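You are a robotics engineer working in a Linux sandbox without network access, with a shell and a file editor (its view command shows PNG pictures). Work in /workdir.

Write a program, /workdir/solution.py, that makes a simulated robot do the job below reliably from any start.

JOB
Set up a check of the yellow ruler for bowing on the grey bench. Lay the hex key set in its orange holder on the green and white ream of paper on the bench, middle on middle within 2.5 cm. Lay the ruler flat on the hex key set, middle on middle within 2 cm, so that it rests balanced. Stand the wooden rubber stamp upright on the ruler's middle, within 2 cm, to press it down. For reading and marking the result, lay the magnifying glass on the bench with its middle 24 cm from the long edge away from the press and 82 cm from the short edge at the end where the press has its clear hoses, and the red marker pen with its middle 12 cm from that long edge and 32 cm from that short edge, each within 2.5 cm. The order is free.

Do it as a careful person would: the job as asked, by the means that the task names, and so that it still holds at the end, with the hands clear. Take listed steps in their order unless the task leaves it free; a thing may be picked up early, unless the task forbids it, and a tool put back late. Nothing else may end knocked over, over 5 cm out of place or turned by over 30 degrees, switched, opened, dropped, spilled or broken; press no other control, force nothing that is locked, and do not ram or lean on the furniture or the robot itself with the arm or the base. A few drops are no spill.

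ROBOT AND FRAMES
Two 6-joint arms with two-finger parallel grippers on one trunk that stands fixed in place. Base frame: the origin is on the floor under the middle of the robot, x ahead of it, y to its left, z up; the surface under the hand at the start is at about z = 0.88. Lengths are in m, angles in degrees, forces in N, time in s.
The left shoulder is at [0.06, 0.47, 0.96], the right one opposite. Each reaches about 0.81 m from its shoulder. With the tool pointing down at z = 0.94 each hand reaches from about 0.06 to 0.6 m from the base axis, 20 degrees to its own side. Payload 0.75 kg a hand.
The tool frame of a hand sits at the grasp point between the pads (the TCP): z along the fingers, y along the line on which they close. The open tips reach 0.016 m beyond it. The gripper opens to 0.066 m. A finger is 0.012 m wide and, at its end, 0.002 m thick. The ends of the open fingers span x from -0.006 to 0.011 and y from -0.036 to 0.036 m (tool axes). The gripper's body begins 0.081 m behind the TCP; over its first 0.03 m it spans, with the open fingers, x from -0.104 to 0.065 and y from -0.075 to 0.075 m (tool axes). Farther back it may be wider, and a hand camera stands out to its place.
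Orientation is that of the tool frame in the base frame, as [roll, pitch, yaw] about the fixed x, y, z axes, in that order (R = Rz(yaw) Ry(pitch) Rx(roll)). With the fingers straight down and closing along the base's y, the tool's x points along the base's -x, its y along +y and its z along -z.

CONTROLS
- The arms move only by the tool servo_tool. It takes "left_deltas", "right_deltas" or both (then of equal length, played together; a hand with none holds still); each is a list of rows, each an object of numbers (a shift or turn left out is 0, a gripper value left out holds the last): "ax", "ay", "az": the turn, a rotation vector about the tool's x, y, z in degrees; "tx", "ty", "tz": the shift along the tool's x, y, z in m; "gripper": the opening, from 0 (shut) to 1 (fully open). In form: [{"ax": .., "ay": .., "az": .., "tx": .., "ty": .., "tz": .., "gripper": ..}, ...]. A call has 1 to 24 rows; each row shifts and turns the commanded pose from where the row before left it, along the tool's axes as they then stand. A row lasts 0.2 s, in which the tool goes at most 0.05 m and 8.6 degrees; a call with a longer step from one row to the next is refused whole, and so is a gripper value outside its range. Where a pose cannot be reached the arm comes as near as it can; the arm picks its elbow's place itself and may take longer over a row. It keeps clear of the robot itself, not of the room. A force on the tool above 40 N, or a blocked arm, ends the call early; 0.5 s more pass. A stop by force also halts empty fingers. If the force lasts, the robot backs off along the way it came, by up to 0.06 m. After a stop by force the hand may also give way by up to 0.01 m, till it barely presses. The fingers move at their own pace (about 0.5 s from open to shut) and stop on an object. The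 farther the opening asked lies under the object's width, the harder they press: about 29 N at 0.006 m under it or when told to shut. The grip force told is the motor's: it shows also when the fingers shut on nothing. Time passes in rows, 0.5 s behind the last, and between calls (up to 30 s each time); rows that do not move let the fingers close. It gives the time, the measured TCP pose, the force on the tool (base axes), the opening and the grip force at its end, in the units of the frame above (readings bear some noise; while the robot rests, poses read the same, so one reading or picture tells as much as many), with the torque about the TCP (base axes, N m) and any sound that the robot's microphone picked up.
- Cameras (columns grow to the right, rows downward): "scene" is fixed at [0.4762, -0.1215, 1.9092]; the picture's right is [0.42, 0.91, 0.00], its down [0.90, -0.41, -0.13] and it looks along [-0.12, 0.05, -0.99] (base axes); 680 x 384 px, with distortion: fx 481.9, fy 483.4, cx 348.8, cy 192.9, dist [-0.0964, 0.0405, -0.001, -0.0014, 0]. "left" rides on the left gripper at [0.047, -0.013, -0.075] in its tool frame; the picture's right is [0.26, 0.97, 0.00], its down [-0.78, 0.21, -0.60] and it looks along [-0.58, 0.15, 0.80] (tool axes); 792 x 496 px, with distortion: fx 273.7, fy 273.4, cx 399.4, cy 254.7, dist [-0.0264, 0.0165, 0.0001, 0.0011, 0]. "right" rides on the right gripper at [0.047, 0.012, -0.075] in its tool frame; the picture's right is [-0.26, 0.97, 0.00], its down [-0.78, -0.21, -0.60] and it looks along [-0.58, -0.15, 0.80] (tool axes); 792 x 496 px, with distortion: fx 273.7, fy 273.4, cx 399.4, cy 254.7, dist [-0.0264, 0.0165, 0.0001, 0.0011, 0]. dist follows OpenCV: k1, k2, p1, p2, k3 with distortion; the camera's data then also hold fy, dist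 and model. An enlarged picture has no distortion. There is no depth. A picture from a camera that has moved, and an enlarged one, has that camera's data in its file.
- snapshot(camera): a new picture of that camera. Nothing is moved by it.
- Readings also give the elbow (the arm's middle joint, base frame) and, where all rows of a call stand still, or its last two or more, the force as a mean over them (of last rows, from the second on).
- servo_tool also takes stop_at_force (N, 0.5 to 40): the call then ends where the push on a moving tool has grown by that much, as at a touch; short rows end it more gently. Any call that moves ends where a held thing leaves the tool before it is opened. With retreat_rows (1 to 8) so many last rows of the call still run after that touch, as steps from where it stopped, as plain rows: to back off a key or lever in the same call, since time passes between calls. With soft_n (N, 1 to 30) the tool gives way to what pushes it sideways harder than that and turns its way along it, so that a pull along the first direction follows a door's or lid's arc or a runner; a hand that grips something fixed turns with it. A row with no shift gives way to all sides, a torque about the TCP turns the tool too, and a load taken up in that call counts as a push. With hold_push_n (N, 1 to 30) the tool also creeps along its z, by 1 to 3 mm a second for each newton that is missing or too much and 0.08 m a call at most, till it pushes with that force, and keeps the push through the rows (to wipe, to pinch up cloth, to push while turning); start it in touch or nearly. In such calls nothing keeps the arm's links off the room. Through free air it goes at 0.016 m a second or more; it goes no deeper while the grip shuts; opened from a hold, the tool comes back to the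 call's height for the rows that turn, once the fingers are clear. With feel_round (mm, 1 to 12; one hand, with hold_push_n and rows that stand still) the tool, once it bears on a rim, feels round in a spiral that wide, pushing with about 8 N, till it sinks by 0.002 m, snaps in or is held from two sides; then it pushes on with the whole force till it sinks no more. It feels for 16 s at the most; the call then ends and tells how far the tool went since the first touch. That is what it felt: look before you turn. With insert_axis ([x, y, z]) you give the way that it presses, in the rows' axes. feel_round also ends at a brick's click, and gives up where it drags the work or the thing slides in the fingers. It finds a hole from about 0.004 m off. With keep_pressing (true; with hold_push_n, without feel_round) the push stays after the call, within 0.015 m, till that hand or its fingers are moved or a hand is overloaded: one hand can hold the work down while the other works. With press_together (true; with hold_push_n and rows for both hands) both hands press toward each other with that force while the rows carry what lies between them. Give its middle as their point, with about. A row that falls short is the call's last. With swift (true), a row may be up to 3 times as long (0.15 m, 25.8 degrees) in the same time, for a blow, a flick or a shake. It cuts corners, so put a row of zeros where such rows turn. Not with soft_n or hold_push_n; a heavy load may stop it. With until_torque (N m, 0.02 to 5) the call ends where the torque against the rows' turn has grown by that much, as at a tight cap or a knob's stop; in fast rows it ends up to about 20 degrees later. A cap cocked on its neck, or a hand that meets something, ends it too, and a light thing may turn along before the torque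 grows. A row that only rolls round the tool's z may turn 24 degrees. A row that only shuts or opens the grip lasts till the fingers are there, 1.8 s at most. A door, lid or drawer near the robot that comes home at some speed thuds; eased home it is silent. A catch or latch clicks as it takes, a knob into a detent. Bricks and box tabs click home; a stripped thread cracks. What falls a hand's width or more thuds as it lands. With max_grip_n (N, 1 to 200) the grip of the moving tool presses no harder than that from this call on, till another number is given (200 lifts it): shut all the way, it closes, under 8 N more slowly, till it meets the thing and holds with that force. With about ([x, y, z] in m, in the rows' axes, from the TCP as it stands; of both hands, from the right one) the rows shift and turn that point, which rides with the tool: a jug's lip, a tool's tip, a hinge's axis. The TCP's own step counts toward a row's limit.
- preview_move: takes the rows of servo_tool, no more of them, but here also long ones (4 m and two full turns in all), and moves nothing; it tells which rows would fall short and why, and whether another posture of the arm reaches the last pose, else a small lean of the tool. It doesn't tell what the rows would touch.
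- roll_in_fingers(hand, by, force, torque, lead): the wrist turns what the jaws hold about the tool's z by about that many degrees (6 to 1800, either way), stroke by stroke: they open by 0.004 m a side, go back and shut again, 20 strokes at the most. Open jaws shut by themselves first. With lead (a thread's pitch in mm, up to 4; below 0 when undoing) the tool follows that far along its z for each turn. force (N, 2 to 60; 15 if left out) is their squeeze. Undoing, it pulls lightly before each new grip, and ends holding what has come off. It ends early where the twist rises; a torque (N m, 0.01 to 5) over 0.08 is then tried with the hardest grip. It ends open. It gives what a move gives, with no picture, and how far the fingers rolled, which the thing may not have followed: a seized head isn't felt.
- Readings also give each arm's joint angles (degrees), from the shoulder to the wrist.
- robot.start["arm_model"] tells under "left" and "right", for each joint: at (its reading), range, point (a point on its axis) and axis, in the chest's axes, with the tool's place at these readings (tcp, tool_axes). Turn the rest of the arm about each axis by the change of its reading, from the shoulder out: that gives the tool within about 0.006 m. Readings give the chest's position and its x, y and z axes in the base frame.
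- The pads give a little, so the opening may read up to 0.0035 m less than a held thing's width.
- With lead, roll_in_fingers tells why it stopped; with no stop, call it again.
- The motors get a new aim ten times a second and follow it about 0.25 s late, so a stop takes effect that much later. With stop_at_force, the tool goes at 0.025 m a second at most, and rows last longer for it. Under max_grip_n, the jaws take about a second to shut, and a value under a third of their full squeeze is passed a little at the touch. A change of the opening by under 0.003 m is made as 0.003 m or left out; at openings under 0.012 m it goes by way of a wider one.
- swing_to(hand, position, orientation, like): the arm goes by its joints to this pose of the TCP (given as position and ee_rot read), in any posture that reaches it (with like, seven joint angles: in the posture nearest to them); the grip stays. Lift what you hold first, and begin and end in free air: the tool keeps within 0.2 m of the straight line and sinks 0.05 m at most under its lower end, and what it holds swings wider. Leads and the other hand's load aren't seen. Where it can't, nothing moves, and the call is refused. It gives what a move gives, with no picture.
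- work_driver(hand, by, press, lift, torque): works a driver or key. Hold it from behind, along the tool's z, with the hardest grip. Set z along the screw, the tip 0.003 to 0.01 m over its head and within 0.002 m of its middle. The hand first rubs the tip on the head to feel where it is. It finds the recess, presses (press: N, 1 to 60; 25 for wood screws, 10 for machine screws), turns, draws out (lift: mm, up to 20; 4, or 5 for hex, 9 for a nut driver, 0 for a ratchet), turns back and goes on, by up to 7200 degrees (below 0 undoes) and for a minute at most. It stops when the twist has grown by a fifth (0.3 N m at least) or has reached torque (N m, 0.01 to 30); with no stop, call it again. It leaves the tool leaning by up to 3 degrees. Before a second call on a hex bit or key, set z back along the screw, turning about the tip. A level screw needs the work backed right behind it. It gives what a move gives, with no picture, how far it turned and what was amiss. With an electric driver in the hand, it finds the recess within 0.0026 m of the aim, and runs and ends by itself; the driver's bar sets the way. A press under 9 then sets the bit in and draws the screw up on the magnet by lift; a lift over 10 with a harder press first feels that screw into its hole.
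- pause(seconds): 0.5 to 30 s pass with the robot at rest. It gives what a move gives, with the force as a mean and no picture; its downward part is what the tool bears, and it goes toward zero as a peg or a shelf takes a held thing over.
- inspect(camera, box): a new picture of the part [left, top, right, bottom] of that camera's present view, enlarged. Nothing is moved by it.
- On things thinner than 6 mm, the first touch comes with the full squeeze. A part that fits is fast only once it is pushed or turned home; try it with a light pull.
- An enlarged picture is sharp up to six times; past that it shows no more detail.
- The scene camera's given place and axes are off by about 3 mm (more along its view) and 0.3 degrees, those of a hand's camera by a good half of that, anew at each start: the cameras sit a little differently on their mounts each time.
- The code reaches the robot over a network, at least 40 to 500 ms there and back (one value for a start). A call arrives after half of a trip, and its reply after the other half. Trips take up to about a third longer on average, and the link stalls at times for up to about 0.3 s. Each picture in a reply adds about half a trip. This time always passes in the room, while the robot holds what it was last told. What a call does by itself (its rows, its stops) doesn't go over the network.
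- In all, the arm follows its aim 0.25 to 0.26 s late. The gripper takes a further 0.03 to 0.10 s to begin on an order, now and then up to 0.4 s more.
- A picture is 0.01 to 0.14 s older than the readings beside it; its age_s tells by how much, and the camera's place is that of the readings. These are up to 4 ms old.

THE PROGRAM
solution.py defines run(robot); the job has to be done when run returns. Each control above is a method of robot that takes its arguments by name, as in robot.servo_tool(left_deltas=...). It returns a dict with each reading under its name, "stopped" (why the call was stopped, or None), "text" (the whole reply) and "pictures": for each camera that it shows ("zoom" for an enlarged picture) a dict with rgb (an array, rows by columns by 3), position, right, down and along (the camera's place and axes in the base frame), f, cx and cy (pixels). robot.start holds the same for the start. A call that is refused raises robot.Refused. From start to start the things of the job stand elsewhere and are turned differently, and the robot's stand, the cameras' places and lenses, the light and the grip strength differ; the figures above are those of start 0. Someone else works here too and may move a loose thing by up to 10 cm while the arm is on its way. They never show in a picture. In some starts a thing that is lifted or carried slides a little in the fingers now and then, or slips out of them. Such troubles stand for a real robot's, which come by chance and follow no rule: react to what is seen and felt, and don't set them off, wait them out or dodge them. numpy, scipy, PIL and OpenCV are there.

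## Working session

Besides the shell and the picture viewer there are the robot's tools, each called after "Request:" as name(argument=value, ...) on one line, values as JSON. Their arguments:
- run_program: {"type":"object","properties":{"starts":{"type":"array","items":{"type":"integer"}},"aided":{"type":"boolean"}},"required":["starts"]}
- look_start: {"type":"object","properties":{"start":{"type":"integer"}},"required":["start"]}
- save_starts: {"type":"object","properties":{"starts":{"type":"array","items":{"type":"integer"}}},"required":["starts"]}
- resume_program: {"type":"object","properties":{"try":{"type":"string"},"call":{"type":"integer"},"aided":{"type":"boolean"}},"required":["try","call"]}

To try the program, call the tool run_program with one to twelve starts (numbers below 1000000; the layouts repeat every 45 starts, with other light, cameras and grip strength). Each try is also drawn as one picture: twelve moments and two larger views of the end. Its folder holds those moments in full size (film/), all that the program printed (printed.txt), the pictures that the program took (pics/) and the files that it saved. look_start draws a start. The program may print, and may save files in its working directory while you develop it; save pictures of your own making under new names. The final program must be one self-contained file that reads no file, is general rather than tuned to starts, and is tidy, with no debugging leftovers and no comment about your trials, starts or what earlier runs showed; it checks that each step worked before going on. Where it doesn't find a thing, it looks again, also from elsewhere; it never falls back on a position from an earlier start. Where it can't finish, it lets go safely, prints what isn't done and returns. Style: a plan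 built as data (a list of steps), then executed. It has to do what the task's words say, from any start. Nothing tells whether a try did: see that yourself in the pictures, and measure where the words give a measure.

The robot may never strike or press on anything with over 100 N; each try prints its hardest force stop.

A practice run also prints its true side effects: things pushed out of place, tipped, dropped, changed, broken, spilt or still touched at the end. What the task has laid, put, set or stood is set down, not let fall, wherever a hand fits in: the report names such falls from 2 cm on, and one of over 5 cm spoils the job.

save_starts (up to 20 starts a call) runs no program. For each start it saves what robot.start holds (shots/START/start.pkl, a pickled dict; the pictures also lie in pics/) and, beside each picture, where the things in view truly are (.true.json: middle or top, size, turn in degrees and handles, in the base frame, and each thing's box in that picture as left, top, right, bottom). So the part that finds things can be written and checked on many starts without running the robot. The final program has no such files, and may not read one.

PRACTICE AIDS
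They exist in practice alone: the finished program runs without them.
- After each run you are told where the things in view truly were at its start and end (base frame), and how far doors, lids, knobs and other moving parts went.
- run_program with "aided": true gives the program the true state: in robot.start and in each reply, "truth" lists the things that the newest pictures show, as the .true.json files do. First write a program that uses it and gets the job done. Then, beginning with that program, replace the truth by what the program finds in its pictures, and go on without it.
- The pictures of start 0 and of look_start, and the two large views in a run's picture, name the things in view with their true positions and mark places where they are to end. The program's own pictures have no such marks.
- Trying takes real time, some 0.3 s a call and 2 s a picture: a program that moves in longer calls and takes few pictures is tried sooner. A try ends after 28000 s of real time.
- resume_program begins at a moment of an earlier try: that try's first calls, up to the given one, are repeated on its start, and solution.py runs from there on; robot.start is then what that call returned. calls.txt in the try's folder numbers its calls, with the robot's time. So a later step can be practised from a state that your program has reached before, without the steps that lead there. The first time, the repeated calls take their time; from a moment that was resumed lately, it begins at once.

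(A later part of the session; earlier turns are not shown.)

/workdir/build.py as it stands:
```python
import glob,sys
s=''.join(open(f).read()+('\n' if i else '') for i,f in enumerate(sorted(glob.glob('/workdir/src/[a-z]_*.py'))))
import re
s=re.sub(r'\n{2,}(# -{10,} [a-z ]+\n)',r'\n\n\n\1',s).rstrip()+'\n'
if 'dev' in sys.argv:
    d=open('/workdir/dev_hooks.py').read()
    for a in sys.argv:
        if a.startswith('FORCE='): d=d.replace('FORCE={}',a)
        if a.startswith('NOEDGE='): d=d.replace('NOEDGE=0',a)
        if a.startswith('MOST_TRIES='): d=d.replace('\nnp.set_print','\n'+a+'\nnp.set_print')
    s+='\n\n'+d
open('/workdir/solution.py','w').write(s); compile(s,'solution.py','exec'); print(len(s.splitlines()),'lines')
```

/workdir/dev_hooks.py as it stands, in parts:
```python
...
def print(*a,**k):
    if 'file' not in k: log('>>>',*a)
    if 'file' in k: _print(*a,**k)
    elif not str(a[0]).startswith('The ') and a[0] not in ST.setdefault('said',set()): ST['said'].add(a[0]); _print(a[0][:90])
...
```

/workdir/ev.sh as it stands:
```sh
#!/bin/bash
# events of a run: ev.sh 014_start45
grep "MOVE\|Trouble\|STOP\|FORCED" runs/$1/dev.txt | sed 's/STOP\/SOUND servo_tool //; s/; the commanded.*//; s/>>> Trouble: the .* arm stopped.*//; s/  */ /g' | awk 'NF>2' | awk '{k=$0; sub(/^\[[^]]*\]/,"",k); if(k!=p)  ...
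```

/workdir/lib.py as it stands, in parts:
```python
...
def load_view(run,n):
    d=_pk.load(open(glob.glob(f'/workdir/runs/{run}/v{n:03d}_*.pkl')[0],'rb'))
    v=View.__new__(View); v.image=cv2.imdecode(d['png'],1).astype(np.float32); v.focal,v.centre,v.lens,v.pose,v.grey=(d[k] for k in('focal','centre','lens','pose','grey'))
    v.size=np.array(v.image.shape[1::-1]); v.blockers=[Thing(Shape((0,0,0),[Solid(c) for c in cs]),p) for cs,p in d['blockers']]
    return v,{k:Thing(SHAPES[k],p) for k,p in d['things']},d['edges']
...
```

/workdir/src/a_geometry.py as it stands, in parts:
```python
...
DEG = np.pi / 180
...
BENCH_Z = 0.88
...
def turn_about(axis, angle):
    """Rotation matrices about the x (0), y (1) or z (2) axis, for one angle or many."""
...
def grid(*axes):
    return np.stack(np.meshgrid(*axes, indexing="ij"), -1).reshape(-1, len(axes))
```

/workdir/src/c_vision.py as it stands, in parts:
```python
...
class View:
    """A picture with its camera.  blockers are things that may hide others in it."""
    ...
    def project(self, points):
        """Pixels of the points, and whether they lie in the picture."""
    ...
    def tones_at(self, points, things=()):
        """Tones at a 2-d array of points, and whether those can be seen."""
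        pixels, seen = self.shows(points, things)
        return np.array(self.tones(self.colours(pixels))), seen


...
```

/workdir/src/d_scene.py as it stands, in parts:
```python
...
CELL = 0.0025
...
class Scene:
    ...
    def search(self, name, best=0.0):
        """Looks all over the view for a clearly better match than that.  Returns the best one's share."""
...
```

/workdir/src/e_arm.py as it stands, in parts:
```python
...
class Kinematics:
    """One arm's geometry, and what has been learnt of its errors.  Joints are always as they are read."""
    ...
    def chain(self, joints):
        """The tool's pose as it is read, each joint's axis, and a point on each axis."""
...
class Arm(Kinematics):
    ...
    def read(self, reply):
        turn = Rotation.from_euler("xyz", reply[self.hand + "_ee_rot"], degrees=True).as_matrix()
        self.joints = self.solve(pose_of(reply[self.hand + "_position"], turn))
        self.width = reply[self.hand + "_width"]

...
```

```bash
cd /workdir; for s in 112 114 115 116 117; do echo $s; ./ev.sh 023_start$s; done; python3 build.py dev NOEDGE=2 'FORCE={MARKER:2,GLASS:2}'
```

```text
112
[15 t23] MOVE marker pen left cost 0.0 lean 0 up 1 roll 0 s 2 to [342.1 12.7 889.2] yaw -56
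[22 t40] >>> Trouble: the marker pen is not where it was.
[33 t48] MOVE marker pen left cost 0.1 lean 0 up 1 roll 0 s 2 to [342.1 12.7 889.2] yaw -56
[55 t84] FORCED DROP marker pen 10 20 [377.2 141.1 945.2]
[57 t87] >>> Trouble: dropped on purpose.
[70 t96] MOVE marker pen left cost 0.2 lean 23 up 1 roll 0 s 0 to [342.1 12.7 889.2] yaw -56
[125 t168] MOVE magnifying glass right cost 4.9 lean 23 up 1 roll 0 s 8 to [ 456.8 -480.1 889. ] yaw 74
[151 t204] FORCED DROP magnifying glass 13 20 [ 412.7 -527. 943.4]
[153 t206] >>> Trouble: dropped on purpose.
[165 t217] MOVE magnifying glass right cost 5.1 lean 23 up 1 roll 0 s 8 to [ 456.8 -480.1 889. ] yaw 74
[229 t285] MOVE hex key set left cost 5.5 lean 0 up 1 roll 0 s 2 to [280. 150. 894.] yaw -100
[285 t347] MOVE hex key set right cost 1.3 lean 38 up 1 roll 0 s 2 to [ 590.4 -101.8 946.5] yaw -166
[348 t417] MOVE ruler right cost 1.9 lean 38 up 1 roll 0 s -18 to [ 590.6 -100.7 962. ] yaw 64
[414 t489] MOVE rubber stamp right cost 1.3 lean 45 up 1 roll 0 s 2 to [ 590. -103.7 1002.5] yaw -116
114
[16 t25] MOVE ream of paper left cost 0.2 SLIDE lean 30 up 1 roll 0 s -33 to [487.3 -15.1 906.2] yaw -1
[63 t80] MOVE hex key set left cost 1.0 lean 38 up 1 roll 0 s -2 to [492. -15.9 946.5] yaw -52
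[130 t155] MOVE marker pen left cost 4.9 lean 15 up 1 roll 0 s -57 to [376.4 114. 889.2] yaw -2
[137 t177] >>> Trouble: the marker pen is not where it was.
[161 t186] MOVE marker pen left cost 5.0 lean 15 up 1 roll 0 s -57 to [376.4 114. 889.2] yaw -2
[186 t230] FORCED DROP marker pen 3 16 [376.7 292.8 911.8]
[188 t234] >>> Trouble: dropped on purpose.
[212 t243] MOVE marker pen left cost 5.0 lean 15 up 1 roll 0 s -57 to [376.4 114. 889.2] yaw -2
[281 t321] MOVE magnifying glass right cost 4.8 lean 23 up 1 roll 0 s 8 to [ 495.6 -399.8 889. ] yaw 78
[306 t372] FORCED DROP magnifying glass 25 36 [ 444.5 -390.5 926.7]
[308 t375] >>> Trouble: dropped on purpose.
[333 t387] MOVE magnifying glass right cost 4.9 lean 23 up 1 roll 0 s 8 to [ 495.6 -399.8 889. ] yaw 78
[404 t467] MOVE ruler right cost 11.4 lean 7 up 1 roll 0 s -87 to [400. -0. 934.] yaw 60
[473 t547] MOVE ruler right cost 0.4 lean 38 up 1 roll 0 s -3 to [493.2 -16.3 962. ] yaw 48
[542 t624] MOVE rubber stamp right cost 1.3 lean 45 up 1 roll 0 s -2 to [ 493.9 -15. 1002.5] yaw 38
115
[15 t23] MOVE hex key set left cost 1.0 lean 38 up 1 roll 0 s -2 to [482.5 -40.3 946.5] yaw -49
[74 t89] MOVE marker pen left cost 0.0 lean 7 up 1 roll 0 s 2 to [351.7 147.7 889.2] yaw -39
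[97 t125] FORCED DROP marker pen 6 19 [345.5 327. 913.5]
[99 t129] >>> Trouble: dropped on purpose.
[110 t138] MOVE marker pen left cost 0.0 lean 7 up 1 roll 0 s 2 to [351.7 147.7 889.2] yaw -39
[172 t214] MOVE ruler right cost 0.6 lean 23 up 1 roll 0 s -14 to [481.8 -39.3 962. ] yaw 41
[231 t281] MOVE rubber stamp right cost 0.4 lean 30 up 1 roll 0 s -1 to [ 482.4 -37.3 1002.5] yaw 31
[285 t340] MOVE magnifying glass right cost 3.1 lean 7 up 1 roll 0 s 10 to [ 466.9 -345.3 889. ] yaw 71
[312 t375] FORCED DROP magnifying glass 18 20 [ 457.3 -373.1 944.7]
[314 t377] >>> Trouble: dropped on purpose.
[326 t388] MOVE magnifying glass right cost 3.5 lean 30 up 1 roll 0 s 7 to [ 464.4 -351. 889. ] yaw 41
116
[15 t24] MOVE hex key set left cost 0.6 lean 30 up 1 roll 0 s -1 to [449.5 -32.4 946.5] yaw -54
[67 t85] MOVE marker pen left cost 0.0 lean 0 up 1 roll 0 s 2 to [391.7 149.9 889.2] yaw -44
[94 t132] FORCED DROP marker pen 14 15 [402.1 160.2 915.2]
[96 t134] >>> Trouble: dropped on purpose.
[108 t145] MOVE marker pen left cost 0.0 lean 0 up 1 roll 0 s 2 to [391.7 149.9 889.2] yaw -44
[167 t220] MOVE magnifying glass right cost 2.9 lean 7 up 1 roll 0 s 10 to [ 505.3 -349.1 889. ] yaw 66
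[193 t257] FORCED DROP magnifying glass 9 21 [ 448.1 -391. 943.8]
[195 t260] >>> Trouble: dropped on purpose.
[208 t271] MOVE magnifying glass right cost 3.0 lean -7 up 1 roll 0 s 10 to [ 513.3 -345.3 889. ] yaw -104
[269 t347] MOVE ruler right cost 9.3 SLIDE lean 20 up 1 roll 0 s -2 to [ 368.3 -195. 881.5] yaw -0
[310 t393] MOVE ruler right cost 0.4 lean 23 up 1 roll 0 s 1 to [449.5 -30.4 962. ] yaw 47
[375 t461] MOVE rubber stamp right cost 0.3 lean 30 up 1 roll 0 s 1 to [ 448.9 -33. 1002.5] yaw -144
117
[17 t28] MOVE hex key set left cost 1.1 lean 30 up 1 roll 0 s -1 to [569.4 108.4 946.5] yaw -51
[67 t85] MOVE marker pen left cost 0.0 lean 0 up 1 roll 0 s 2 to [336.9 253.6 889.2] yaw -41
[91 t128] FORCED DROP marker pen 6 19 [379.4 430.3 914.5]
[93 t132] >>> Trouble: dropped on purpose.
[105 t143] MOVE marker pen left cost 0.0 lean 0 up 1 roll 0 s 2 to [336.9 253.6 889.2] yaw -41
[161 t216] MOVE magnifying glass right cost 3.7 lean 0 up 1 roll 0 s 10 to [ 448.8 -241.5 889. ] yaw 69
[188 t253] FORCED DROP magnifying glass 13 22 [ 407.3 -363.5 944.1]
[190 t256] >>> Trouble: dropped on purpose.
[202 t266] MOVE magnifying glass right cost 3.7 lean 0 up 1 roll 0 s 10 to [ 448.8 -241.5 889. ] yaw 69
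[262 t331] MOVE ruler right cost 5.4 lean 0 up 1 roll 0 s 2 to [320. -50. 881.5] yaw 100
[320 t398] MOVE ruler left cost 1.3 lean 38 up 1 roll 0 s 3 to [571.5 107.4 962. ] yaw 179
[376 t463] MOVE rubber stamp right cost 4.6 lean 0 up 1 roll 0 s 1 to [ 320. -150. 919.] yaw -20
[419 t512] MOVE rubber stamp left cost 0.6 lean 45 up 1 roll 0 s -2 to [ 569.9 106.5 1002.5] yaw 9
1909 lines
```

Request:
run_program(starts=[157,158,159,120,121,122])

```text
start 157: the program ran to its end; ended at 743 s after 663 calls; force stops 0; side effects: none; picture: runs/024_start157/film.png
truly, at the start (base frame, m): hex key set middle [0.426, 0.14, 0.894], turned 180.0 degrees; ream of paper middle [0.591, -0.102, 0.906], turned 84.0 degrees; ruler middle [0.313, -0.241, 0.881], turned 180.0 degrees; rubber stamp middle [0.419, -0.304, 0.919], turned 180.0 degrees; magnifying glass middle [0.34, -0.57, 0.889], turned 180.0 degrees; layout bench top [0.57, -0.38, 0.88], turned 180.0 degrees; marker pen middle [0.397, 0.314, 0.889], turned 180.0 degrees; finished work tray middle [0.615, -0.545, 0.895], turned -90.0 degrees; gold flower proof card middle [0.615, -0.545, 0.884], its own corners [[0.51, -0.397, 0.884], [0.51, -0.694, 0.884], [0.72, -0.694, 0.884], [0.72, -0.397, 0.884]], 100% lying open; blank blue card middle [0.62, 0.145, 0.88], its own corners [[0.52, 0.297, 0.88], [0.51, 0.0, 0.88], [0.72, -0.007, 0.88], [0.73, 0.289, 0.88]], 100% lying open
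truly, at the end (base frame, m): hex key set middle [0.589, -0.101, 0.946], turned 4.0 degrees; ream of paper middle [0.591, -0.102, 0.906], turned 84.0 degrees; ruler middle [0.588, -0.103, 0.962], turned -117.0 degrees; rubber stamp middle [0.589, -0.107, 1.002], turned -117.0 degrees; magnifying glass middle [0.459, -0.481, 0.889], turned -107.0 degrees; layout bench top [0.57, -0.38, 0.88], turned 180.0 degrees; marker pen middle [0.341, 0.018, 0.889], turned 124.0 degrees
truly, parts that move: spray bottle trigger turns from 0 (shut) to 20 (open) degrees: -0 at the start, -0 to -0 on the way, -0 at the end; air blast knob turns from -120 (shut) to 120 (open) degrees: 0 at the start, 0 to 0 on the way, 0 at the end
Trouble: dropped on purpose.
Trouble: the right arm stopped in row 8 (right hand): the held thing left the tool; the co
Trouble: the magnifying glass is not where it was.
Trouble: the right arm stopped in row 22 (right hand): the held thing left the tool; the c
Trouble: the ruler is not where it was.
Trouble: the right arm stopped in row 4 (right hand): the held thing left the tool; the co
All is done.

start 158: the program ran to its end; ended at 906 s after 617 calls; force stops 0; side effects: marker was dropped, not set down; magnifying glass was let fall 4 cm into its place; marker pen was let fall 6 cm into its place; picture: runs/024_start158/film.png
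truly, at the start (base frame, m): hex key set middle [0.516, 0.359, 0.894], turned -180.0 degrees; ream of paper middle [0.583, 0.191, 0.906], turned 176.0 degrees; ruler middle [0.535, -0.007, 0.881], turned -180.0 degrees; rubber stamp middle [0.635, -0.133, 0.919], turned -180.0 degrees; magnifying glass middle [0.41, -0.424, 0.889], turned -180.0 degrees; layout bench top [0.67, -0.23, 0.88], turned -180.0 degrees; marker pen middle [0.422, 0.472, 0.889], turned -180.0 degrees
truly, at the end (base frame, m): hex key set middle [0.607, 0.187, 0.947], turned 165.0 degrees; ream of paper middle [0.606, 0.188, 0.907], turned 175.0 degrees; ruler middle [0.606, 0.187, 0.962], turned 106.0 degrees; rubber stamp middle [0.608, 0.186, 1.003], turned -94.0 degrees; magnifying glass middle [0.555, -0.253, 0.889], turned -136.0 degrees; layout bench top [0.67, -0.23, 0.88], turned -180.0 degrees; marker pen middle [0.437, 0.249, 0.889], turned 85.0 degrees
truly, parts that move: air blast knob turns from -120 (shut) to 120 (open) degrees: 0 at the start, 0 to 0 on the way, 0 at the end
Trouble: dropped on purpose.
All is done.

start 159: the program ran to its end; ended at 817 s after 587 calls; force stops 0; side effects: magnifying glass was let fall 3 cm into its place; picture: runs/024_start159/film.png
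truly, at the start (base frame, m): hex key set middle [0.397, 0.187, 0.894], turned -180.0 degrees; ream of paper middle [0.497, 0.021, 0.906], turned 179.0 degrees; ruler middle [0.401, -0.109, 0.881], turned -180.0 degrees; rubber stamp middle [0.477, -0.197, 0.919], turned -180.0 degrees; magnifying glass middle [0.373, -0.358, 0.889], turned -180.0 degrees; layout bench top [0.62, -0.28, 0.88], turned -180.0 degrees; marker pen middle [0.386, 0.405, 0.889], turned -180.0 degrees; blank blue card middle [0.67, 0.245, 0.88], its own corners [[0.57, 0.397, 0.88], [0.56, 0.1, 0.88], [0.77, 0.093, 0.88], [0.78, 0.39, 0.88]], 100% lying open
truly, at the end (base frame, m): hex key set middle [0.499, 0.019, 0.946], turned 139.0 degrees; ream of paper middle [0.497, 0.021, 0.906], turned 179.0 degrees; ruler middle [0.498, 0.017, 0.962], turned -131.0 degrees; rubber stamp middle [0.499, 0.017, 1.002], turned -132.0 degrees; magnifying glass middle [0.511, -0.305, 0.889], turned -131.0 degrees; layout bench top [0.62, -0.28, 0.88], turned -180.0 degrees; marker pen middle [0.392, 0.198, 0.889], turned 139.0 degrees
truly, parts that move: air blast knob turns from -120 (shut) to 120 (open) degrees: 0 at the start, 0 to 0 on the way, 0 at the end
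Trouble: dropped on purpose.
Trouble: the right arm stopped in row 6 (right hand): the held thing left the tool; the co
Trouble: the right arm stopped in row 10 (right hand): the held thing left the tool; the c
Trouble: the ruler is not where it was.
All is done.

start 120: the program ran to its end; ended at 917 s after 735 calls; force stops 0; side effects: none; picture: runs/024_start120/film.png
truly, at the start (base frame, m): hex key set middle [0.503, 0.217, 0.894], turned 180.0 degrees; ream of paper middle [0.52, -0.01, 0.906], turned 180.0 degrees; ruler middle [0.367, -0.174, 0.881], turned 180.0 degrees; rubber stamp middle [0.6, -0.27, 0.919], turned 180.0 degrees; magnifying glass middle [0.42, -0.444, 0.889], turned 180.0 degrees; layout bench top [0.62, -0.33, 0.88], turned 180.0 degrees; marker pen middle [0.391, 0.369, 0.889], turned 180.0 degrees
truly, at the end (base frame, m): hex key set middle [0.549, -0.007, 0.946], turned 133.0 degrees; ream of paper middle [0.549, -0.006, 0.906], turned -177.0 degrees; ruler middle [0.548, -0.006, 0.962], turned -137.0 degrees; rubber stamp middle [0.548, -0.006, 1.002], turned -137.0 degrees; magnifying glass middle [0.499, -0.431, 0.889], turned 103.0 degrees; layout bench top [0.62, -0.33, 0.88], turned 180.0 degrees; marker pen middle [0.38, 0.07, 0.89], turned 93.0 degrees
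truly, parts that move: spray bottle trigger turns from 0 (shut) to 20 (open) degrees: -0 at the start, -0 to -0 on the way, -0 at the end; air blast knob turns from -120 (shut) to 120 (open) degrees: 0 at the start, 0 to 0 on the way, 0 at the end
Trouble: the hex key set is not where it was.
Trouble: the ruler is not where it was.
Trouble: dropped on purpose.
Trouble: the right arm stopped in row 7 (right hand): the held thing left the tool; the co
Trouble: the right arm stopped in row 6 (right hand): the held thing left the tool; the co
All is done.

start 121: the program ran to its end; ended at 587 s after 462 calls; force stops 0; side effects: none; picture: runs/024_start121/film.png
truly, at the start (base frame, m): hex key set middle [0.46, 0.195, 0.894], turned -180.0 degrees; ream of paper middle [0.443, 0.023, 0.906], turned -167.0 degrees; ruler middle [0.409, -0.198, 0.881], turned -180.0 degrees; rubber stamp middle [0.364, -0.272, 0.919], turned -180.0 degrees; magnifying glass middle [0.343, -0.548, 0.889], turned 180.0 degrees; layout bench top [0.62, -0.33, 0.88], turned -180.0 degrees; marker pen middle [0.444, 0.33, 0.889], turned -180.0 degrees
truly, at the end (base frame, m): hex key set middle [0.444, 0.02, 0.946], turned 133.0 degrees; ream of paper middle [0.443, 0.023, 0.906], turned -167.0 degrees; ruler middle [0.445, 0.021, 0.962], turned -128.0 degrees; rubber stamp middle [0.445, 0.023, 1.002], turned -137.0 degrees; magnifying glass middle [0.511, -0.35, 0.889], turned -137.0 degrees; layout bench top [0.62, -0.33, 0.88], turned -180.0 degrees; marker pen middle [0.391, 0.153, 0.888], turned -167.0 degrees
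Trouble: the marker pen is not where it was.
Trouble: dropped on purpose.
All is done.

start 122: the program ran to its end; ended at 529 s after 489 calls; force stops 0; side effects: none; picture: runs/024_start122/film.png
truly, at the start (base frame, m): hex key set middle [0.398, 0.178, 0.894], turned -180.0 degrees; ream of paper middle [0.454, -0.037, 0.906], turned -3.0 degrees; ruler middle [0.314, -0.186, 0.881], turned -180.0 degrees; rubber stamp middle [0.455, -0.294, 0.919], turned -180.0 degrees; magnifying glass middle [0.379, -0.467, 0.889], turned -180.0 degrees; layout bench top [0.57, -0.33, 0.88], turned -180.0 degrees; marker pen middle [0.334, 0.27, 0.889], turned -180.0 degrees; blank blue card middle [0.62, 0.195, 0.88], its own corners [[0.52, 0.347, 0.88], [0.51, 0.05, 0.88], [0.72, 0.043, 0.88], [0.73, 0.34, 0.88]], 100% lying open
truly, at the end (base frame, m): hex key set middle [0.485, -0.037, 0.946], turned 132.0 degrees; ream of paper middle [0.482, -0.038, 0.906], turned -1.0 degrees; ruler middle [0.482, -0.041, 0.962], turned -100.0 degrees; rubber stamp middle [0.483, -0.039, 1.002], turned -121.0 degrees; magnifying glass middle [0.453, -0.53, 0.889], turned -101.0 degrees; layout bench top [0.57, -0.33, 0.88], turned -180.0 degrees; marker pen middle [0.334, 0.27, 0.889], turned -180.0 degrees
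truly, parts that move: air blast knob turns from -120 (shut) to 120 (open) degrees: 0 at the start, 0 to 0 on the way, 0 at the end; main switch turns from 0 (shut) to 90 (open) degrees: 90 at the start, 90 to 90 on the way, 90 at the end
Trouble: the right arm stopped in row 3 (right hand): the held thing left the tool; the co
Trouble: dropped on purpose.
Trouble: no way was found to go on.
Not done: marker pen.
```

```bash
cd /workdir; for s in 158 159; do echo $s; ./ev.sh 024_start$s; done;  for s in 157 120 122; do echo $s; grep -a "edge " runs/024_start$s/dev.txt | head; done; python3 - <<'E'
import cv2,glob,numpy as np
ims=[cv2.resize(cv2.imread(sorted(glob.glob(f'/workdir/runs/024_start{s}/v*hand.jpg'))[k]),(600,376)) for s,k in ((157,0),(157,1),(120,0),(122,0))]
cv2.imwrite('/workdir/pics/m.jpg',np.vstack([np.hstack(ims[i:i+2]) for i in range(0,4,2)]))
E
```

```text
158
[14 t25] MOVE ream of paper left cost 0.1 SLIDE lean 30 up 1 roll 0 s -167 to [610.5 179.2 906.2] yaw -4
[53 t73] MOVE hex key set left cost 2.6 lean 30 up 1 roll 0 s -31 to [610.6 177.7 946.5] yaw -15
[110 t157] MOVE marker pen left cost 4.7 lean 0 up 1 roll 20 s 2 to [438.1 237.9 889.2] yaw -95
[134 t199] FORCED DROP marker pen 10 22 [447.2 373.6 965.1]
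[136 t202] >>> Trouble: dropped on purpose.
[148 t214] MOVE marker pen left cost 4.7 lean 0 up 1 roll 20 s 2 to [438.1 237.9 889.2] yaw -95
[172 t256] FORCED DROP marker pen 18 21 [443.6 266.1 963.5]
[174 t259] >>> Trouble: dropped on purpose.
[186 t271] MOVE ruler left cost 3.2 lean 45 up 1 roll 0 s -35 to [610.3 177.9 962. ] yaw -75
[249 t358] MOVE magnifying glass right cost 5.0 lean 23 up 1 roll 0 s 8 to [ 560.4 -260.4 889. ] yaw 45
[273 t418] FORCED DROP magnifying glass 19 20 [ 555.6 -272.9 948. ]
[275 t422] >>> Trouble: dropped on purpose.
[297 t436] MOVE magnifying glass right cost 4.3 lean 38 up 1 roll 0 s 6 to [ 560.4 -260.4 889. ] yaw 45
[325 t492] FORCED DROP magnifying glass 6 7 [ 554.9 -256.8 933. ]
[327 t496] >>> Trouble: dropped on purpose.
[348 t509] MOVE magnifying glass right cost 4.7 lean 38 up 1 roll 0 s 6 to [ 560.4 -260.4 889. ] yaw 45
[416 t602] MOVE rubber stamp right cost 5.3 lean 45 up 1 roll 0 s -2 to [400. 100. 919.] yaw 40
[487 t712] MOVE rubber stamp left cost 0.7 lean 38 up 1 roll 0 s 0 to [ 609.9 178.8 1002.5] yaw 85
[547 t795] MOVE marker pen left cost 6.6 lean 7 up 1 roll 20 s -56 to [438.1 237.9 889.2] yaw -95
159
[15 t24] MOVE hex key set left cost 1.3 lean 30 up 1 roll 0 s -16 to [501.5 19.6 946.5] yaw -41
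[82 t111] MOVE marker pen left cost 0.0 lean 0 up 1 roll 0 s 2 to [395. 197.3 889.2] yaw -41
[112 t162] FORCED DROP marker pen 10 18 [409.3 312.1 916.5]
[114 t165] >>> Trouble: dropped on purpose.
[126 t177] MOVE marker pen left cost 0.0 lean 0 up 1 roll 0 s 2 to [395. 197.3 889.2] yaw -41
[152 t223] FORCED DROP marker pen 8 12 [405.2 250. 918.7]
[154 t227] >>> Trouble: dropped on purpose.
[166 t238] MOVE marker pen left cost 0.0 lean 0 up 1 roll 0 s 2 to [395. 197.3 889.2] yaw -41
[226 t322] MOVE magnifying glass right cost 2.7 lean 0 up 1 roll 0 s 22 to [ 513.7 -302.8 889. ] yaw 69
[252 t363] stopped in row 6 (right hand): the held thing left the tool
[264 t374] MOVE magnifying glass right cost 2.7 lean 0 up 1 roll 0 s 22 to [ 513.7 -302.8 889. ] yaw 69
[289 t414] FORCED DROP magnifying glass 15 21 [ 472.2 -324. 914.3]
[291 t417] >>> Trouble: dropped on purpose.
[303 t430] MOVE magnifying glass right cost 2.7 lean 0 up 1 roll 0 s 22 to [ 513.7 -302.8 889. ] yaw 69
[329 t470] stopped in row 10 (right hand): the held thing left the tool
[341 t483] MOVE magnifying glass right cost 2.8 lean 38 up 1 roll 0 s 6 to [ 513.7 -302.8 889. ] yaw 49
[400 t560] MOVE ruler right cost 11.3 lean 15 up 1 roll 0 s -87 to [400. 50. 934.] yaw 60
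[464 t645] MOVE ruler right cost 0.4 lean 38 up 1 roll 0 s -3 to [503.6 18.5 962. ] yaw 49
[525 t727] MOVE rubber stamp right cost 1.2 lean 45 up 1 roll 0 s -2 to [ 502. 16.5 1002.5] yaw 49
[550 t766] >>> Trouble: the ruler is not where it was.
[557 t772] MOVE rubber stamp right cost 0.4 lean 45 up 1 roll 0 s -2 to [ 502. 16.5 1002.5] yaw 49
157
[3 t4] edge scene False (np.float64(180.1), np.float64(-0.2157))
[19 t16] edge left False (np.float64(180.4), np.float64(-0.2156))
[19 t16] edge left True (np.float64(92.6), np.float64(0.3206))
120
[3 t5] edge scene False (np.float64(179.9), np.float64(-0.2775))
[19 t20] edge left False (np.float64(180.4), np.float64(-0.2785))
[19 t20] edge left True (np.float64(88.9), np.float64(0.4025))
122
[3 t4] edge scene False (np.float64(179.9), np.float64(-0.2166))
[12 t14] edge left False (np.float64(179.9), np.float64(-0.2182))
[12 t14] edge left True (np.float64(90.9), np.float64(0.2821))
```

View /workdir/pics/m.jpg

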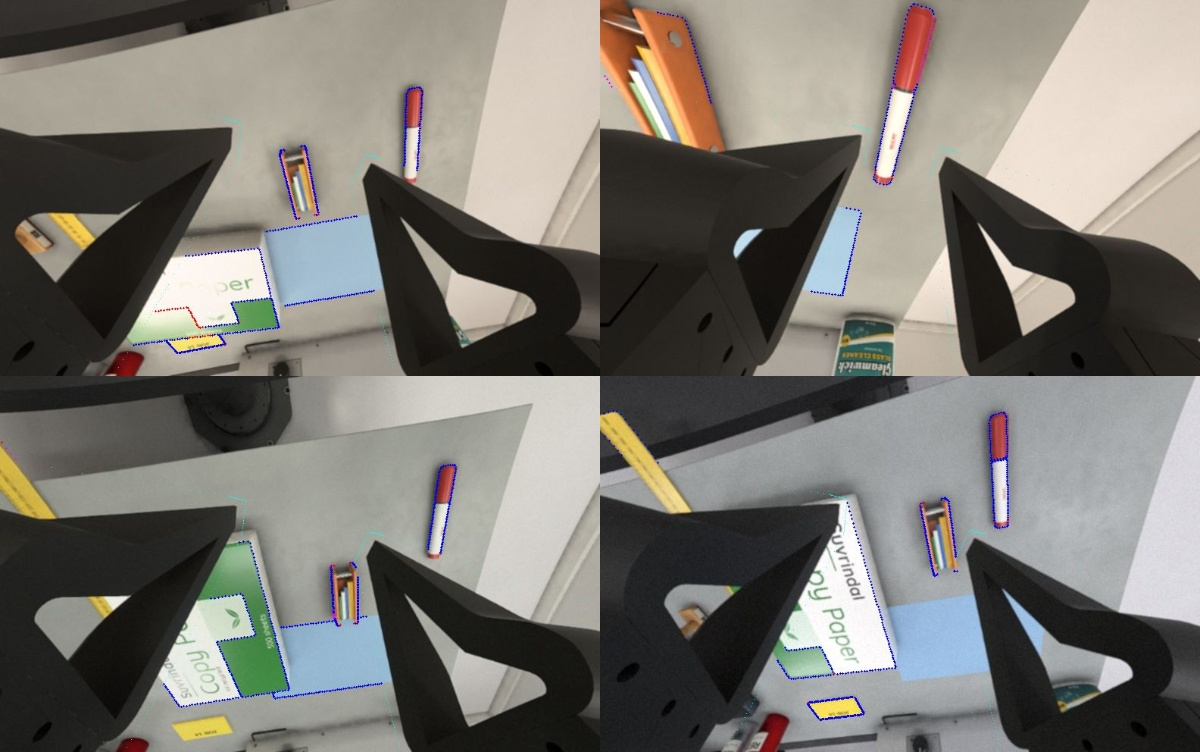

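```bash
cd /workdir; f=runs/024_start158/dev.txt; grep -a "survey\|MOVE\|FORCED" $f | sed 's/rea:.*hex:[^ ]* //' | cut -c1-170; sed -n '/^\[547 /,$p' $f | grep -av "line\|shares\|look v\|check v" | cut -c1-170;  f=runs/024_start159/dev.txt;  sed -n '/^\[303 /,/^\[400 /p' $f | grep -av "line\|shares\|look v\|check v" | cut -c1-220
```

```text
[14 t25] survey v2  rul:0.539,-0.016,0.880,0 rub:0.639,-0.141,0.880,0 mag:0.417,-0.432,0.880,-0 mar:0.427,0.458,0.880,-0
[14 t25] MOVE ream of paper left cost 0.1 SLIDE lean 30 up 1 roll 0 s -167 to [610.5 179.2 906.2] yaw -4
[53 t73] survey v8  rul:0.539,-0.016,0.880,0 rub:0.639,-0.141,0.880,0 mag:0.417,-0.432,0.880,-0 mar:0.427,0.459,0.880,-0
[53 t73] MOVE hex key set left cost 2.6 lean 30 up 1 roll 0 s -31 to [610.6 177.7 946.5] yaw -15
[110 t157] survey v19  rea:0.611,0.178,0.880,-5 rul:0.539,-0.016,0.880,0 rub:0.639,-0.141,0.880,0 mag:0.417,-0.432,0.880,-0 mar:0.427,0.459,0.880,-0 hex:0.610,0.178,0.932
[110 t157] MOVE marker pen left cost 4.7 lean 0 up 1 roll 20 s 2 to [438.1 237.9 889.2] yaw -95
[134 t199] FORCED DROP marker pen 10 22 [447.2 373.6 965.1]
[148 t214] survey v25  mar:0.446,0.372,0.880,-39
[148 t214] MOVE marker pen left cost 4.7 lean 0 up 1 roll 20 s 2 to [438.1 237.9 889.2] yaw -95
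[172 t256] FORCED DROP marker pen 18 21 [443.6 266.1 963.5]
[186 t271] survey v31  mar:0.446,0.266,0.880,-83
[186 t271] MOVE ruler left cost 3.2 lean 45 up 1 roll 0 s -35 to [610.3 177.9 962. ] yaw -75
[249 t358] survey v42  mar:0.446,0.266,0.880,-83 rul:0.610,0.179,0.961,-74
[249 t358] MOVE magnifying glass right cost 5.0 lean 23 up 1 roll 0 s 8 to [ 560.4 -260.4  889. ] yaw 45
[273 t418] FORCED DROP magnifying glass 19 20 [ 555.6 -272.9  948. ]
[297 t436] survey v49  mar:0.446,0.266,0.880,-83 rul:0.610,0.179,0.961,-74 mag:0.547,-0.254,0.880,48
[297 t436] MOVE magnifying glass right cost 4.3 lean 38 up 1 roll 0 s 6 to [ 560.4 -260.4  889. ] yaw 45
[325 t492] FORCED DROP magnifying glass 6 7 [ 554.9 -256.8  933. ]
[348 t509] survey v55  mar:0.446,0.266,0.880,-83 rul:0.610,0.179,0.961,-74 mag:0.557,-0.255,0.880,46
[348 t509] MOVE magnifying glass right cost 4.7 lean 38 up 1 roll 0 s 6 to [ 560.4 -260.4  889. ] yaw 45
[416 t602] survey v66  mar:0.446,0.266,0.880,-83 rul:0.610,0.179,0.961,-74 mag:0.560,-0.259,0.880,45
[416 t602] MOVE rubber stamp right cost 5.3 lean 45 up 1 roll 0 s -2 to [400. 100. 919.] yaw 40
[487 t712] survey v77  mar:0.446,0.266,0.880,-83 rul:0.610,0.179,0.961,-74 mag:0.560,-0.259,0.880,45 rub:0.398,0.100,0.880,39
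[487 t712] MOVE rubber stamp left cost 0.7 lean 38 up 1 roll 0 s 0 to [ 609.9  178.8 1002.5] yaw 85
[547 t795] survey v88  mar:0.446,0.266,0.880,-83 rul:0.610,0.179,0.961,-74 mag:0.560,-0.259,0.880,45 rub:0.611,0.177,0.963,86
[547 t795] MOVE marker pen left cost 6.6 lean 7 up 1 roll 20 s -56 to [438.1 237.9 889.2] yaw -95
[617 t893] survey v99  rul:0.610,0.179,0.961,-74 mag:0.560,-0.259,0.880,45 rub:0.611,0.177,0.963,86 mar:0.442,0.239,0.880,-95
[547 t795] survey v88  rea:0.610,0.178,0.880,-5 hex:0.610,0.178,0.932,-16 mar:0.446,0.266,0.880,-83 rul:0.610,0.179,0.961,-74 mag:0.560,-0.259,0.880,45 rub:0.611,0.177,0.
[547 t795]    miss {'hex': 0, 'mar': 28, 'rul': 1, 'rub': 2, 'mag': 12}
[547 t795] MOVE marker pen left cost 6.6 lean 7 up 1 roll 20 s -56 to [438.1 237.9 889.2] yaw -95
[547 t795] >>> The left hand carries the marker pen.
[548 t815]     grip 30.0 -> 30.4 f 0.1 moved [-0.6 -2.6  1.6 -0.5  0.  -0.4]
[550 t822]   travelled left off [ 0.1 -0.3 63.3  0.   0.   0. ] q [-22.  -4. 110.   4.  54.  56.]
[553 t825]   travelled left off [-0.  -0.1 28.1  0.   0.1 -0.2] q [-22.  -2. 114.   5.  47.  56.]
[556 t828]     settled in 1 [-0.  -0.1 -0.8  0.1  0.   0.2] trim [0. 0. 0. 0. 0. 0.]
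[563 t836]     settled in 1 [-0.4  0.1 -0.7 -0.   0.2 -0.1] trim [0. 0. 0. 0. 0. 0.]
[566 t840]     settled in 1 [-0.1  0.2 -0.4  0.   0.1 -0. ] trim [0. 0. 0. 0. 0. 0.]
[571 t847]     touch z [7.  5.3 2.9 2.8 2.7 2.8] xy [ 0.5 -0.1]
[573 t850]     grip 0.0 -> 19.1 f 31.3 moved [ 0.3 -0.2  0.7  0.  -0.1 -0.1]
[574 t853]   travelled left off [ 0.8  0.8 59.5  0.  -0.   0.2] q [-24.  -1. 109.  -0.  51.  69.]
[576 t853]     load v96 share 0.1409099740944833 change in tool axes [0. 0. 0. 0. 0. 0.] width 19.1
[577 t856]     settled in 1 [ 0.7 -0.1 -0.3 -0.1 -0.1  0. ] trim [0. 0. 0. 0. 0. 0.]
[586 t867]     load v98 share 0.7654121633576136 change in tool axes [ 1.  -1.8  3.3  0.   0.6  0.6] width 19.1
[587 t869]     settled in 1 [-0.1 -0.3 -0.8  0.1  0.2 -0.3] trim [0. 0. 0. 0. 0. 0.]
[589 t871]     settled in 1 [ 1.1  0.1  0.2  0.2 -0.1  0.2] trim [0. 0. 0. 0. 0. 0.]
[595 t879]     touch z [8.8 6.4 5.1 2.6 0.7 0.3 0.2] xy [2.  0.3]
[597 t882]     grip 29.6 -> 29.0 f 0.1 moved [ 0.4 -0.2  0.4 -0.1 -0.1  0. ]
[600 t892]   travelled left off [ 1.7 -0.6 -0.9  0.1  0.  -0.1] q [-77. -32. 108.   1. 104. -11.]
[617 t893] survey v99  rea:0.610,0.178,0.880,-5 hex:0.610,0.178,0.932,-16 rul:0.610,0.179,0.961,-74 mag:0.560,-0.259,0.880,45 rub:0.611,0.177,0.963,86 mar:0.442,0.239,0.8
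[617 t893]    miss {'hex': 0, 'mar': 3, 'rul': 1, 'rub': 2, 'mag': 12}
[617 t893] >>> All is done.
[303 t430] survey v49  rea:0.501,0.020,0.880,-1 rul:0.406,-0.109,0.880,0 rub:0.482,-0.196,0.880,-0 hex:0.504,0.018,0.932,-41 mar:0.396,0.197,0.880,-41 mag:0.471,-0.325,0.880,46
[303 t430]    miss {'hex': 2, 'mar': 1, 'rul': 161, 'mag': 53}
[303 t430] MOVE magnifying glass right cost 2.7 lean 0 up 1 roll 0 s 22 to [ 513.7 -302.8  889. ] yaw 69
[303 t430] >>> The right hand carries the magnifying glass.
[304 t436]     grip 40.0 -> 40.0 f 0.0 moved [ 1.7  0.9  1.3  0.1 -0.3 -0.1]
[306 t443]   travelled right off [-0.5 -0.1 63.4 -0.   0.1 -0.1] q [ 20.  18.  79.   2.  82. -24.]
[310 t447]   travelled right off [ 0.4  0.1  0.7  0.1 -0.2  0.2] q [ 20.  21.  87.   2.  71. -25.]
[314 t450]     settled in 1 [-0.8 -0.2 -0.9 -0.2  0.3 -0.1] trim [0. 0. 0. 0. 0. 0.]
[317 t453]     settled in 1 [-0.3 -0.3  0.1 -0.2  0.2 -0.1] trim [0. 0. 0. 0. 0. 0.]
[321 t458]     settled in 2 [ 0.4 -0.1  0.1  0.2  0.  -0. ] trim [ 0.7 -1.1  1.4  0.4 -0.3  1. ]
[326 t464]     touch z [7.7 4.1 3.1 2.2 1.7 1.7] xy [ 0.3 -0. ]
[328 t467]     grip 0.0 -> 18.6 f 21.7 moved [ 0.5  0.3  0.8  0.1 -0.2  0. ]
[329 t470] STOP/SOUND servo_tool stopped in row 10 (right hand): the held thing left the tool; the commanded pose is now the measured one t: 470.4 / left_position: [0.0999, 0.2804, 1.1177] / left_ee_rot: [-180.0, -0.5, 1
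[329 t470] >>> Trouble: the right arm stopped in row 10 (right hand): the held thing left the tool; the commanded pose is now the measured one.
[330 t472]     grip 30.0 -> 30.1 f 0.0 moved [-0.2 -0.4  0.  -0.1  0.   0.1]
[333 t482]   travelled right off [-2.8 -1.3  2.4  0.5 -1.3  0.1] q [ 81. -32. 108.   0. 102.  12.]
[341 t483] survey v55  rea:0.502,0.020,0.880,-1 rul:0.406,-0.109,0.880,0 rub:0.481,-0.196,0.880,-0 hex:0.504,0.019,0.932,-41 mar:0.396,0.197,0.880,-41 mag:0.503,-0.308,0.880,58
[341 t483]    miss {'hex': 2, 'mar': 1, 'rul': 161, 'mag': 17}
[341 t483] MOVE magnifying glass right cost 2.8 lean 38 up 1 roll 0 s 6 to [ 513.7 -302.8  889. ] yaw 49
[341 t483] >>> The right hand carries the magnifying glass.
[342 t488]     grip 38.7 -> 39.0 f 0.0 moved [ 1.4  1.1 -0.1 -0.4  0.  -0. ]
[344 t496]   travelled right off [-1.5  0.4 61.6 -0.1  0.1  0.1] q [  9.   7. 102.  38.  49. -67.]
[348 t500]   travelled right off [-0.2 -0.2 16.7 -0.2  0.   0.1] q [  9.  11. 107.  43.  43. -74.]
[352 t503]     settled in 1 [-0.6  0.2 -0.7 -0.1 -0.  -0.1] trim [0. 0. 0. 0. 0. 0.]
[358 t510]     settled in 2 [-0.3  0.1  0.1 -0.1  0.2 -0. ] trim [-0.4  0.4 -1.8  1.7  1.6 -2.2]
[361 t514]     settled in 1 [ 0.1  0.7 -0.6  0.2  0.   0.1] trim [-0.4  0.4 -1.8  1.7  1.6 -2.2]
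[366 t520]     touch z [8.5 5.1 2.9 2.7 2.5 2.6] xy [1.3 0.2]
[368 t522]     grip 0.0 -> 17.6 f 21.2 moved [ 0.4  0.3  0.6  0.  -0.1  0. ]
[369 t525]   travelled right off [-0.4  0.  29.   0.3  0.1  0.2] q [ 11.  11. 107.  40.  36. -63.]
[372 t525]     load v63 share 0.5472632278327116 change in tool axes [  1.7   0.3   0.2  -0.  -19.2  -0.3] width 17.6
[373 t529]     settled in 1 [-0.6 -0.1 -1.6 -0.   0.1 -0. ] trim [0. 0. 0. 0. 0. 0.]
[378 t534]     load v65 share 1.0 change in tool axes [ 6.3 -0.4  9.7  0.  -3.4  0.9] width 17.6
[380 t537]     settled in 2 [-0.1 -0.1 -0.6 -0.4  0.1 -0.3] trim [ 0.3 -0.  -2.5 -3.3  1.7  3.8]
[382 t539]     settled in 1 [ 1.   0.1 -0.5 -0.3 -0.4 -0.2] trim [ 0.3 -0.  -2.5 -3.3  1.7  3.8]
[387 t546]     touch z [5.3 3.8 0.5 0.2 0.1 0.1] xy [2.  0.1]
[389 t548]     grip 25.0 -> 24.6 f 0.0 moved [ 0.8  0.3  0.8  0.  -0.3 -0.2]
[392 t559]   travelled right off [ 0.6  0.  -1.2  0.1 -0.1 -0.1] q [ 79. -31. 108.   2. 102.  11.]
[400 t560] survey v66  rea:0.501,0.020,0.880,-1 rul:0.406,-0.109,0.880,0 rub:0.481,-0.196,0.880,-0 hex:0.504,0.018,0.932,-41 mar:0.396,0.197,0.880,-41 mag:0.517,-0.303,0.880,48
```

```bash
cd /workdir; ls runs/024_start159 | grep -v "^v\|^b0"; grep -a "^329\|^330\|^289\|^290" runs/024_start159/calls.txt | cut -c1-300; cat > t_fall.py <<'E'
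from lib import *
import re,sys,pickle,os
for d in sorted(glob.glob('runs/0*_start*')):
    if int(d[5:8])<int(sys.argv[1]) or not os.path.exists(d+'/lag.pkl'): continue
    L=pickle.load(open(d+'/lag.pkl','rb')); lines=open(d+'/dev.txt',errors='replace').read().splitlines()
    def pos(l,k):
        m=re.search(k+r':(-?[\d.]+),(-?[\d.]+),([\d.]+)',l); return m and np.array([float(x) for x in m.groups()])
    sv=[(i,l) for i,l in enumerate(lines) if 'survey v' in l]
    for i,l in enumerate(lines):
        if 'MOVE' in l: k=l.split('MOVE ')[1][:3]
        if ('STOP/SOUND' in l and 'held thing left' in l) or 'FORCED' in l:
            c=int(l[1:].split()[0]); e=[x for x in L if x['call']<=c][-1]; g=[x for x in L if x['call']<c and not x['touch'] and x['call']<=max(y['call'] for y in L if y['touch'] and y['call']<c)+2][-1]
            K=Kinematics(1 if e['hand']=='left' else -1); h=K.chain(e['after'])[0][2,3]-K.chain(g['after'])[0][2,3]
            land=next((pos(s,k) for j,s in sv if j>i and pos(s,k) is not None),None); end=pos(sv[-1][1],k)
            if land is not None and end is not None and np.linalg.norm((land-end)[:2])<float(sys.argv[2]): print(d[5:],k,'forced' if 'FORCED' in l else 'natural','lifted %.0f'%(h*1e3),'landed z',land[2],'end z',end[2],'apart %.0f'%(1e3*np.linalg.norm((land-end)[:2])))
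E
python3 t_fall.py 15 0.07
```

```text
b102.pkl
calls.txt
dev.txt
film
film.png
lag.pkl
pics
printed.txt
solution.py
289 414.4 s servo_tool
290 415.9 s servo_tool
329 470.4 s servo_tool
330 471.9 s servo_toolTraceback (most recent call last):
  File "/workdir/t_fall.py", line 12, in <module>
    c=int(l[1:].split()[0]); e=[x for x in L if x['call']<=c][-1]; g=[x for x in L if x['call']<c and not x['touch'] and x['call']<=max(y['call'] for y in L if y['touch'] and y['call']<c)+2][-1]
                                                                                                                                    ~~~^^^^^^^^^^^^^^^^^^^^^^^^^^^^^^^^^^^^^^^^^^^^^^^^^^^^
ValueError: max() iterable argument is empty
```

```bash
cd /workdir; sed -i "s/max(y\['call'\] for y in L if y\['touch'\] and y\['call'\]<c)+2/max([int(s[1:].split()[0]) for s in lines[:i] if 'grip 0.0 ->' in s] or [c])/" t_fall.py; python3 t_fall.py 15 0.07
```

```text
015_start48 hex forced lifted 0 landed z 0.933 end z 0.933 apart 47
015_start48 hex forced lifted 0 landed z 0.933 end z 0.933 apart 7
015_start48 mar forced lifted 0 landed z 0.88 end z 0.88 apart 59
015_start50 rul forced lifted 0 landed z 0.961 end z 0.96 apart 27
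015_start50 mag forced lifted 0 landed z 0.88 end z 0.88 apart 57
015_start51 hex forced lifted 0 landed z 0.933 end z 0.933 apart 44
015_start51 hex forced lifted 0 landed z 0.933 end z 0.933 apart 10
015_start51 hex natural lifted 42 landed z 0.933 end z 0.933 apart 1
015_start51 mag forced lifted 0 landed z 0.88 end z 0.88 apart 40
015_start52 hex forced lifted 0 landed z 0.933 end z 0.934 apart 59
015_start52 mar forced lifted 0 landed z 0.88 end z 0.88 apart 21
015_start56 hex forced lifted 0 landed z 0.933 end z 0.933 apart 5
015_start56 mar forced lifted 0 landed z 0.88 end z 0.88 apart 0
015_start56 rul forced lifted 0 landed z 0.96 end z 0.96 apart 11
015_start56 hex forced lifted 0 landed z 0.933 end z 0.933 apart 7
015_start59 hex forced lifted 0 landed z 0.933 end z 0.933 apart 1
015_start59 rul natural lifted 109 landed z 0.96 end z 0.96 apart 0
019_start97 rub forced lifted 0 landed z 0.88 end z 0.88 apart 0
020_start94 rul forced lifted 0 landed z 0.932 end z 0.932 apart 9
021_start99 rul forced lifted 0 landed z 0.922 end z 0.961 apart 47
022_start100 mag natural lifted 29 landed z 0.88 end z 0.88 apart 8
022_start102 hex forced lifted 0 landed z 0.932 end z 0.932 apart 54
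022_start110 hex forced lifted 0 landed z 0.932 end z 0.932 apart 12
022_start90 hex forced lifted 0 landed z 0.932 end z 0.932 apart 7
023_start112 mag forced lifted 0 landed z 0.88 end z 0.88 apart 57
023_start114 mag forced lifted 0 landed z 0.88 end z 0.88 apart 59
023_start115 mag forced lifted 0 landed z 0.88 end z 0.88 apart 24
023_start116 mar forced lifted 0 landed z 0.88 end z 0.88 apart 14
024_start120 mar forced lifted 0 landed z 0.88 end z 0.88 apart 33
024_start120 mag forced lifted 0 landed z 0.88 end z 0.88 apart 18
024_start120 mag natural lifted 46 landed z 0.88 end z 0.88 apart 17
024_start121 mar forced lifted 0 landed z 0.88 end z 0.88 apart 39
024_start121 mar forced lifted 0 landed z 0.88 end z 0.88 apart 45
024_start122 rul natural lifted 88 landed z 0.961 end z 0.961 apart 2
024_start122 mag forced lifted 0 landed z 0.88 end z 0.88 apart 58
024_start122 mag forced lifted 0 landed z 0.88 end z 0.88 apart 59
024_start157 mar forced lifted 0 landed z 0.88 end z 0.88 apart 15
024_start158 mar forced lifted 0 landed z 0.88 end z 0.88 apart 27
024_start158 mag forced lifted 0 landed z 0.88 end z 0.88 apart 14
024_start158 mag forced lifted 0 landed z 0.88 end z 0.88 apart 5
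024_start159 mar forced lifted 0 landed z 0.88 end z 0.88 apart 54
024_start159 mag forced lifted 0 landed z 0.88 end z 0.88 apart 51
024_start159 mag natural lifted 52 landed z 0.88 end z 0.88 apart 15
```

```bash
cd /workdir; cat > t_edge2.py <<'E'
from lib import *
import pickle,sys,os
def strength(view,things,angle,dist,span):
    along=np.arange(*span,0.004); across=dist+np.arange(-0.02,0.0201,CELL); half=2
    points = grid(across, along, [BENCH_Z]) @ turn_about(2, angle).T
    tones, inside = view.tones_at(points.reshape(len(across), len(along), 3), things)
    tones = np.array([cv2.blur(tone * gain, (5, 1)) for tone, gain in zip(tones, (2, 2, 1))])
    inner, outer = tones[:, :-2 * half], tones[:, 2 * half:]
    grey = (np.abs(inner[:2]).max(0) < 0.14) & (np.abs(inner[2]) < 0.4) & (np.abs(outer[:2]).max(0) < 0.4)
    grey &= (outer[2] > inner[2]) & (np.abs(outer[:2]).max(0) < 0.2)
    ch=np.linalg.norm(outer - inner, axis=0) * grey; sh=inside[:-2 * half] & inside[2 * half:]
    return max([(round(float(np.percentile(r[s],40)),3),int(s.sum())) for r,s in zip(ch,sh) if s.sum()>10]+[(0,0)])
R=[]
for d in sorted(glob.glob('runs/0*_start*')):
    if not 13<=int(d[5:8])<=22 or not glob.glob(d+'/v001_scene.pkl'): continue
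    v,T,E=load_view(d[5:],1)
    if E is None: continue
    R.append((strength(v,[],np.arctan2(E[1,1],E[1,0]),E[1,2],(E[0,2]-.6,E[0,2]-.02)),d[5:]))
print(sorted(R)[:10]); print(sorted(R,key=lambda r:r[0][1])[:8],len(R))
for run,n,dist,false in (('024_start157',1,.42,.3206),('024_start120',1,.47,.4025),('024_start122',1,.47,.282),('023_start114',1,.52,.4338),('023_start113',2,.562,.47),('023_start115',1,.469,.38)):
    v,T,E=load_view(run,n); print(run,[max(strength(v,list(T.values()),(90+a)*DEG,x,(-.85,-.27)) for a in np.arange(-3,3.1,.5)) for x in (dist,false)])
E
python3 t_edge2.py
```

```text
[((0.101, 94), '014_start46'), ((0.102, 94), '018_start46'), ((0.11, 128), '022_start102'), ((0.127, 21), '021_start99'), ((0.127, 22), '020_start99'), ((0.134, 76), '019_start96'), ((0.137, 72), '017_start3'), ((0.139, 83), '022_start90'), ((0.154, 115), '020_start94'), ((0.154, 115), '021_start94')]
[((0.127, 21), '021_start99'), ((0.127, 22), '020_start99'), ((0.199, 48), '015_start56'), ((0.168, 52), '014_start69'), ((0.169, 52), '018_start69'), ((0.197, 60), '014_start55'), ((0.161, 65), '021_start109'), ((0.156, 70), '019_start97')] 44
024_start157 [(0.198, 55), (0.06, 46)]
024_start120 [(0.184, 55), (0.079, 46)]
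024_start122 [(0.236, 60), (0.122, 39)]
023_start114 [(0.166, 58), (0.057, 53)]
023_start113 [(0.237, 111), (0.015, 145)]
023_start115 [(0.2, 64), (0.016, 56)]
```

```bash
cd /workdir; cat > t_edge3.py <<'E'
from lib import *
import pickle,json
R=[]
for s in range(35):
    v=View(pickle.load(open(f'shots/{s}/start.pkl','rb'))['pictures']['scene']); b=[t for t in json.load(open(f'shots/{s}/pics/000_scene.true.json'))['things'] if t['name']=='layout bench'][0]['top']
    x=b[0]-.35+np.arange(.02,.6,.004); R.append((int(v.project(np.c_[x,0*x+b[1]+.805,0*x+.88])[1].sum()),s))
print(sorted(R))
E
python3 t_edge3.py; python3 - <<'E'
import cv2,numpy as np
ims=[cv2.imread(f'/workdir/runs/{r}/v001_scene.jpg') for r in ('021_start99','015_start56')]
cv2.imwrite('/workdir/pics/m.jpg',np.hstack([cv2.resize(i,(600,340)) for i in ims]))
E
```

```text
[(47, 21), (55, 14), (56, 4), (67, 30), (73, 3), (90, 20), (93, 9), (103, 8), (106, 16), (108, 17), (110, 32), (110, 34), (111, 6), (113, 1), (113, 31), (116, 29), (117, 18), (119, 23), (120, 15), (128, 12), (130, 0), (130, 28), (135, 19), (145, 2), (145, 5), (145, 7), (145, 10), (145, 11), (145, 13), (145, 22), (145, 24), (145, 25), (145, 26), (145, 27), (145, 33)]
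```

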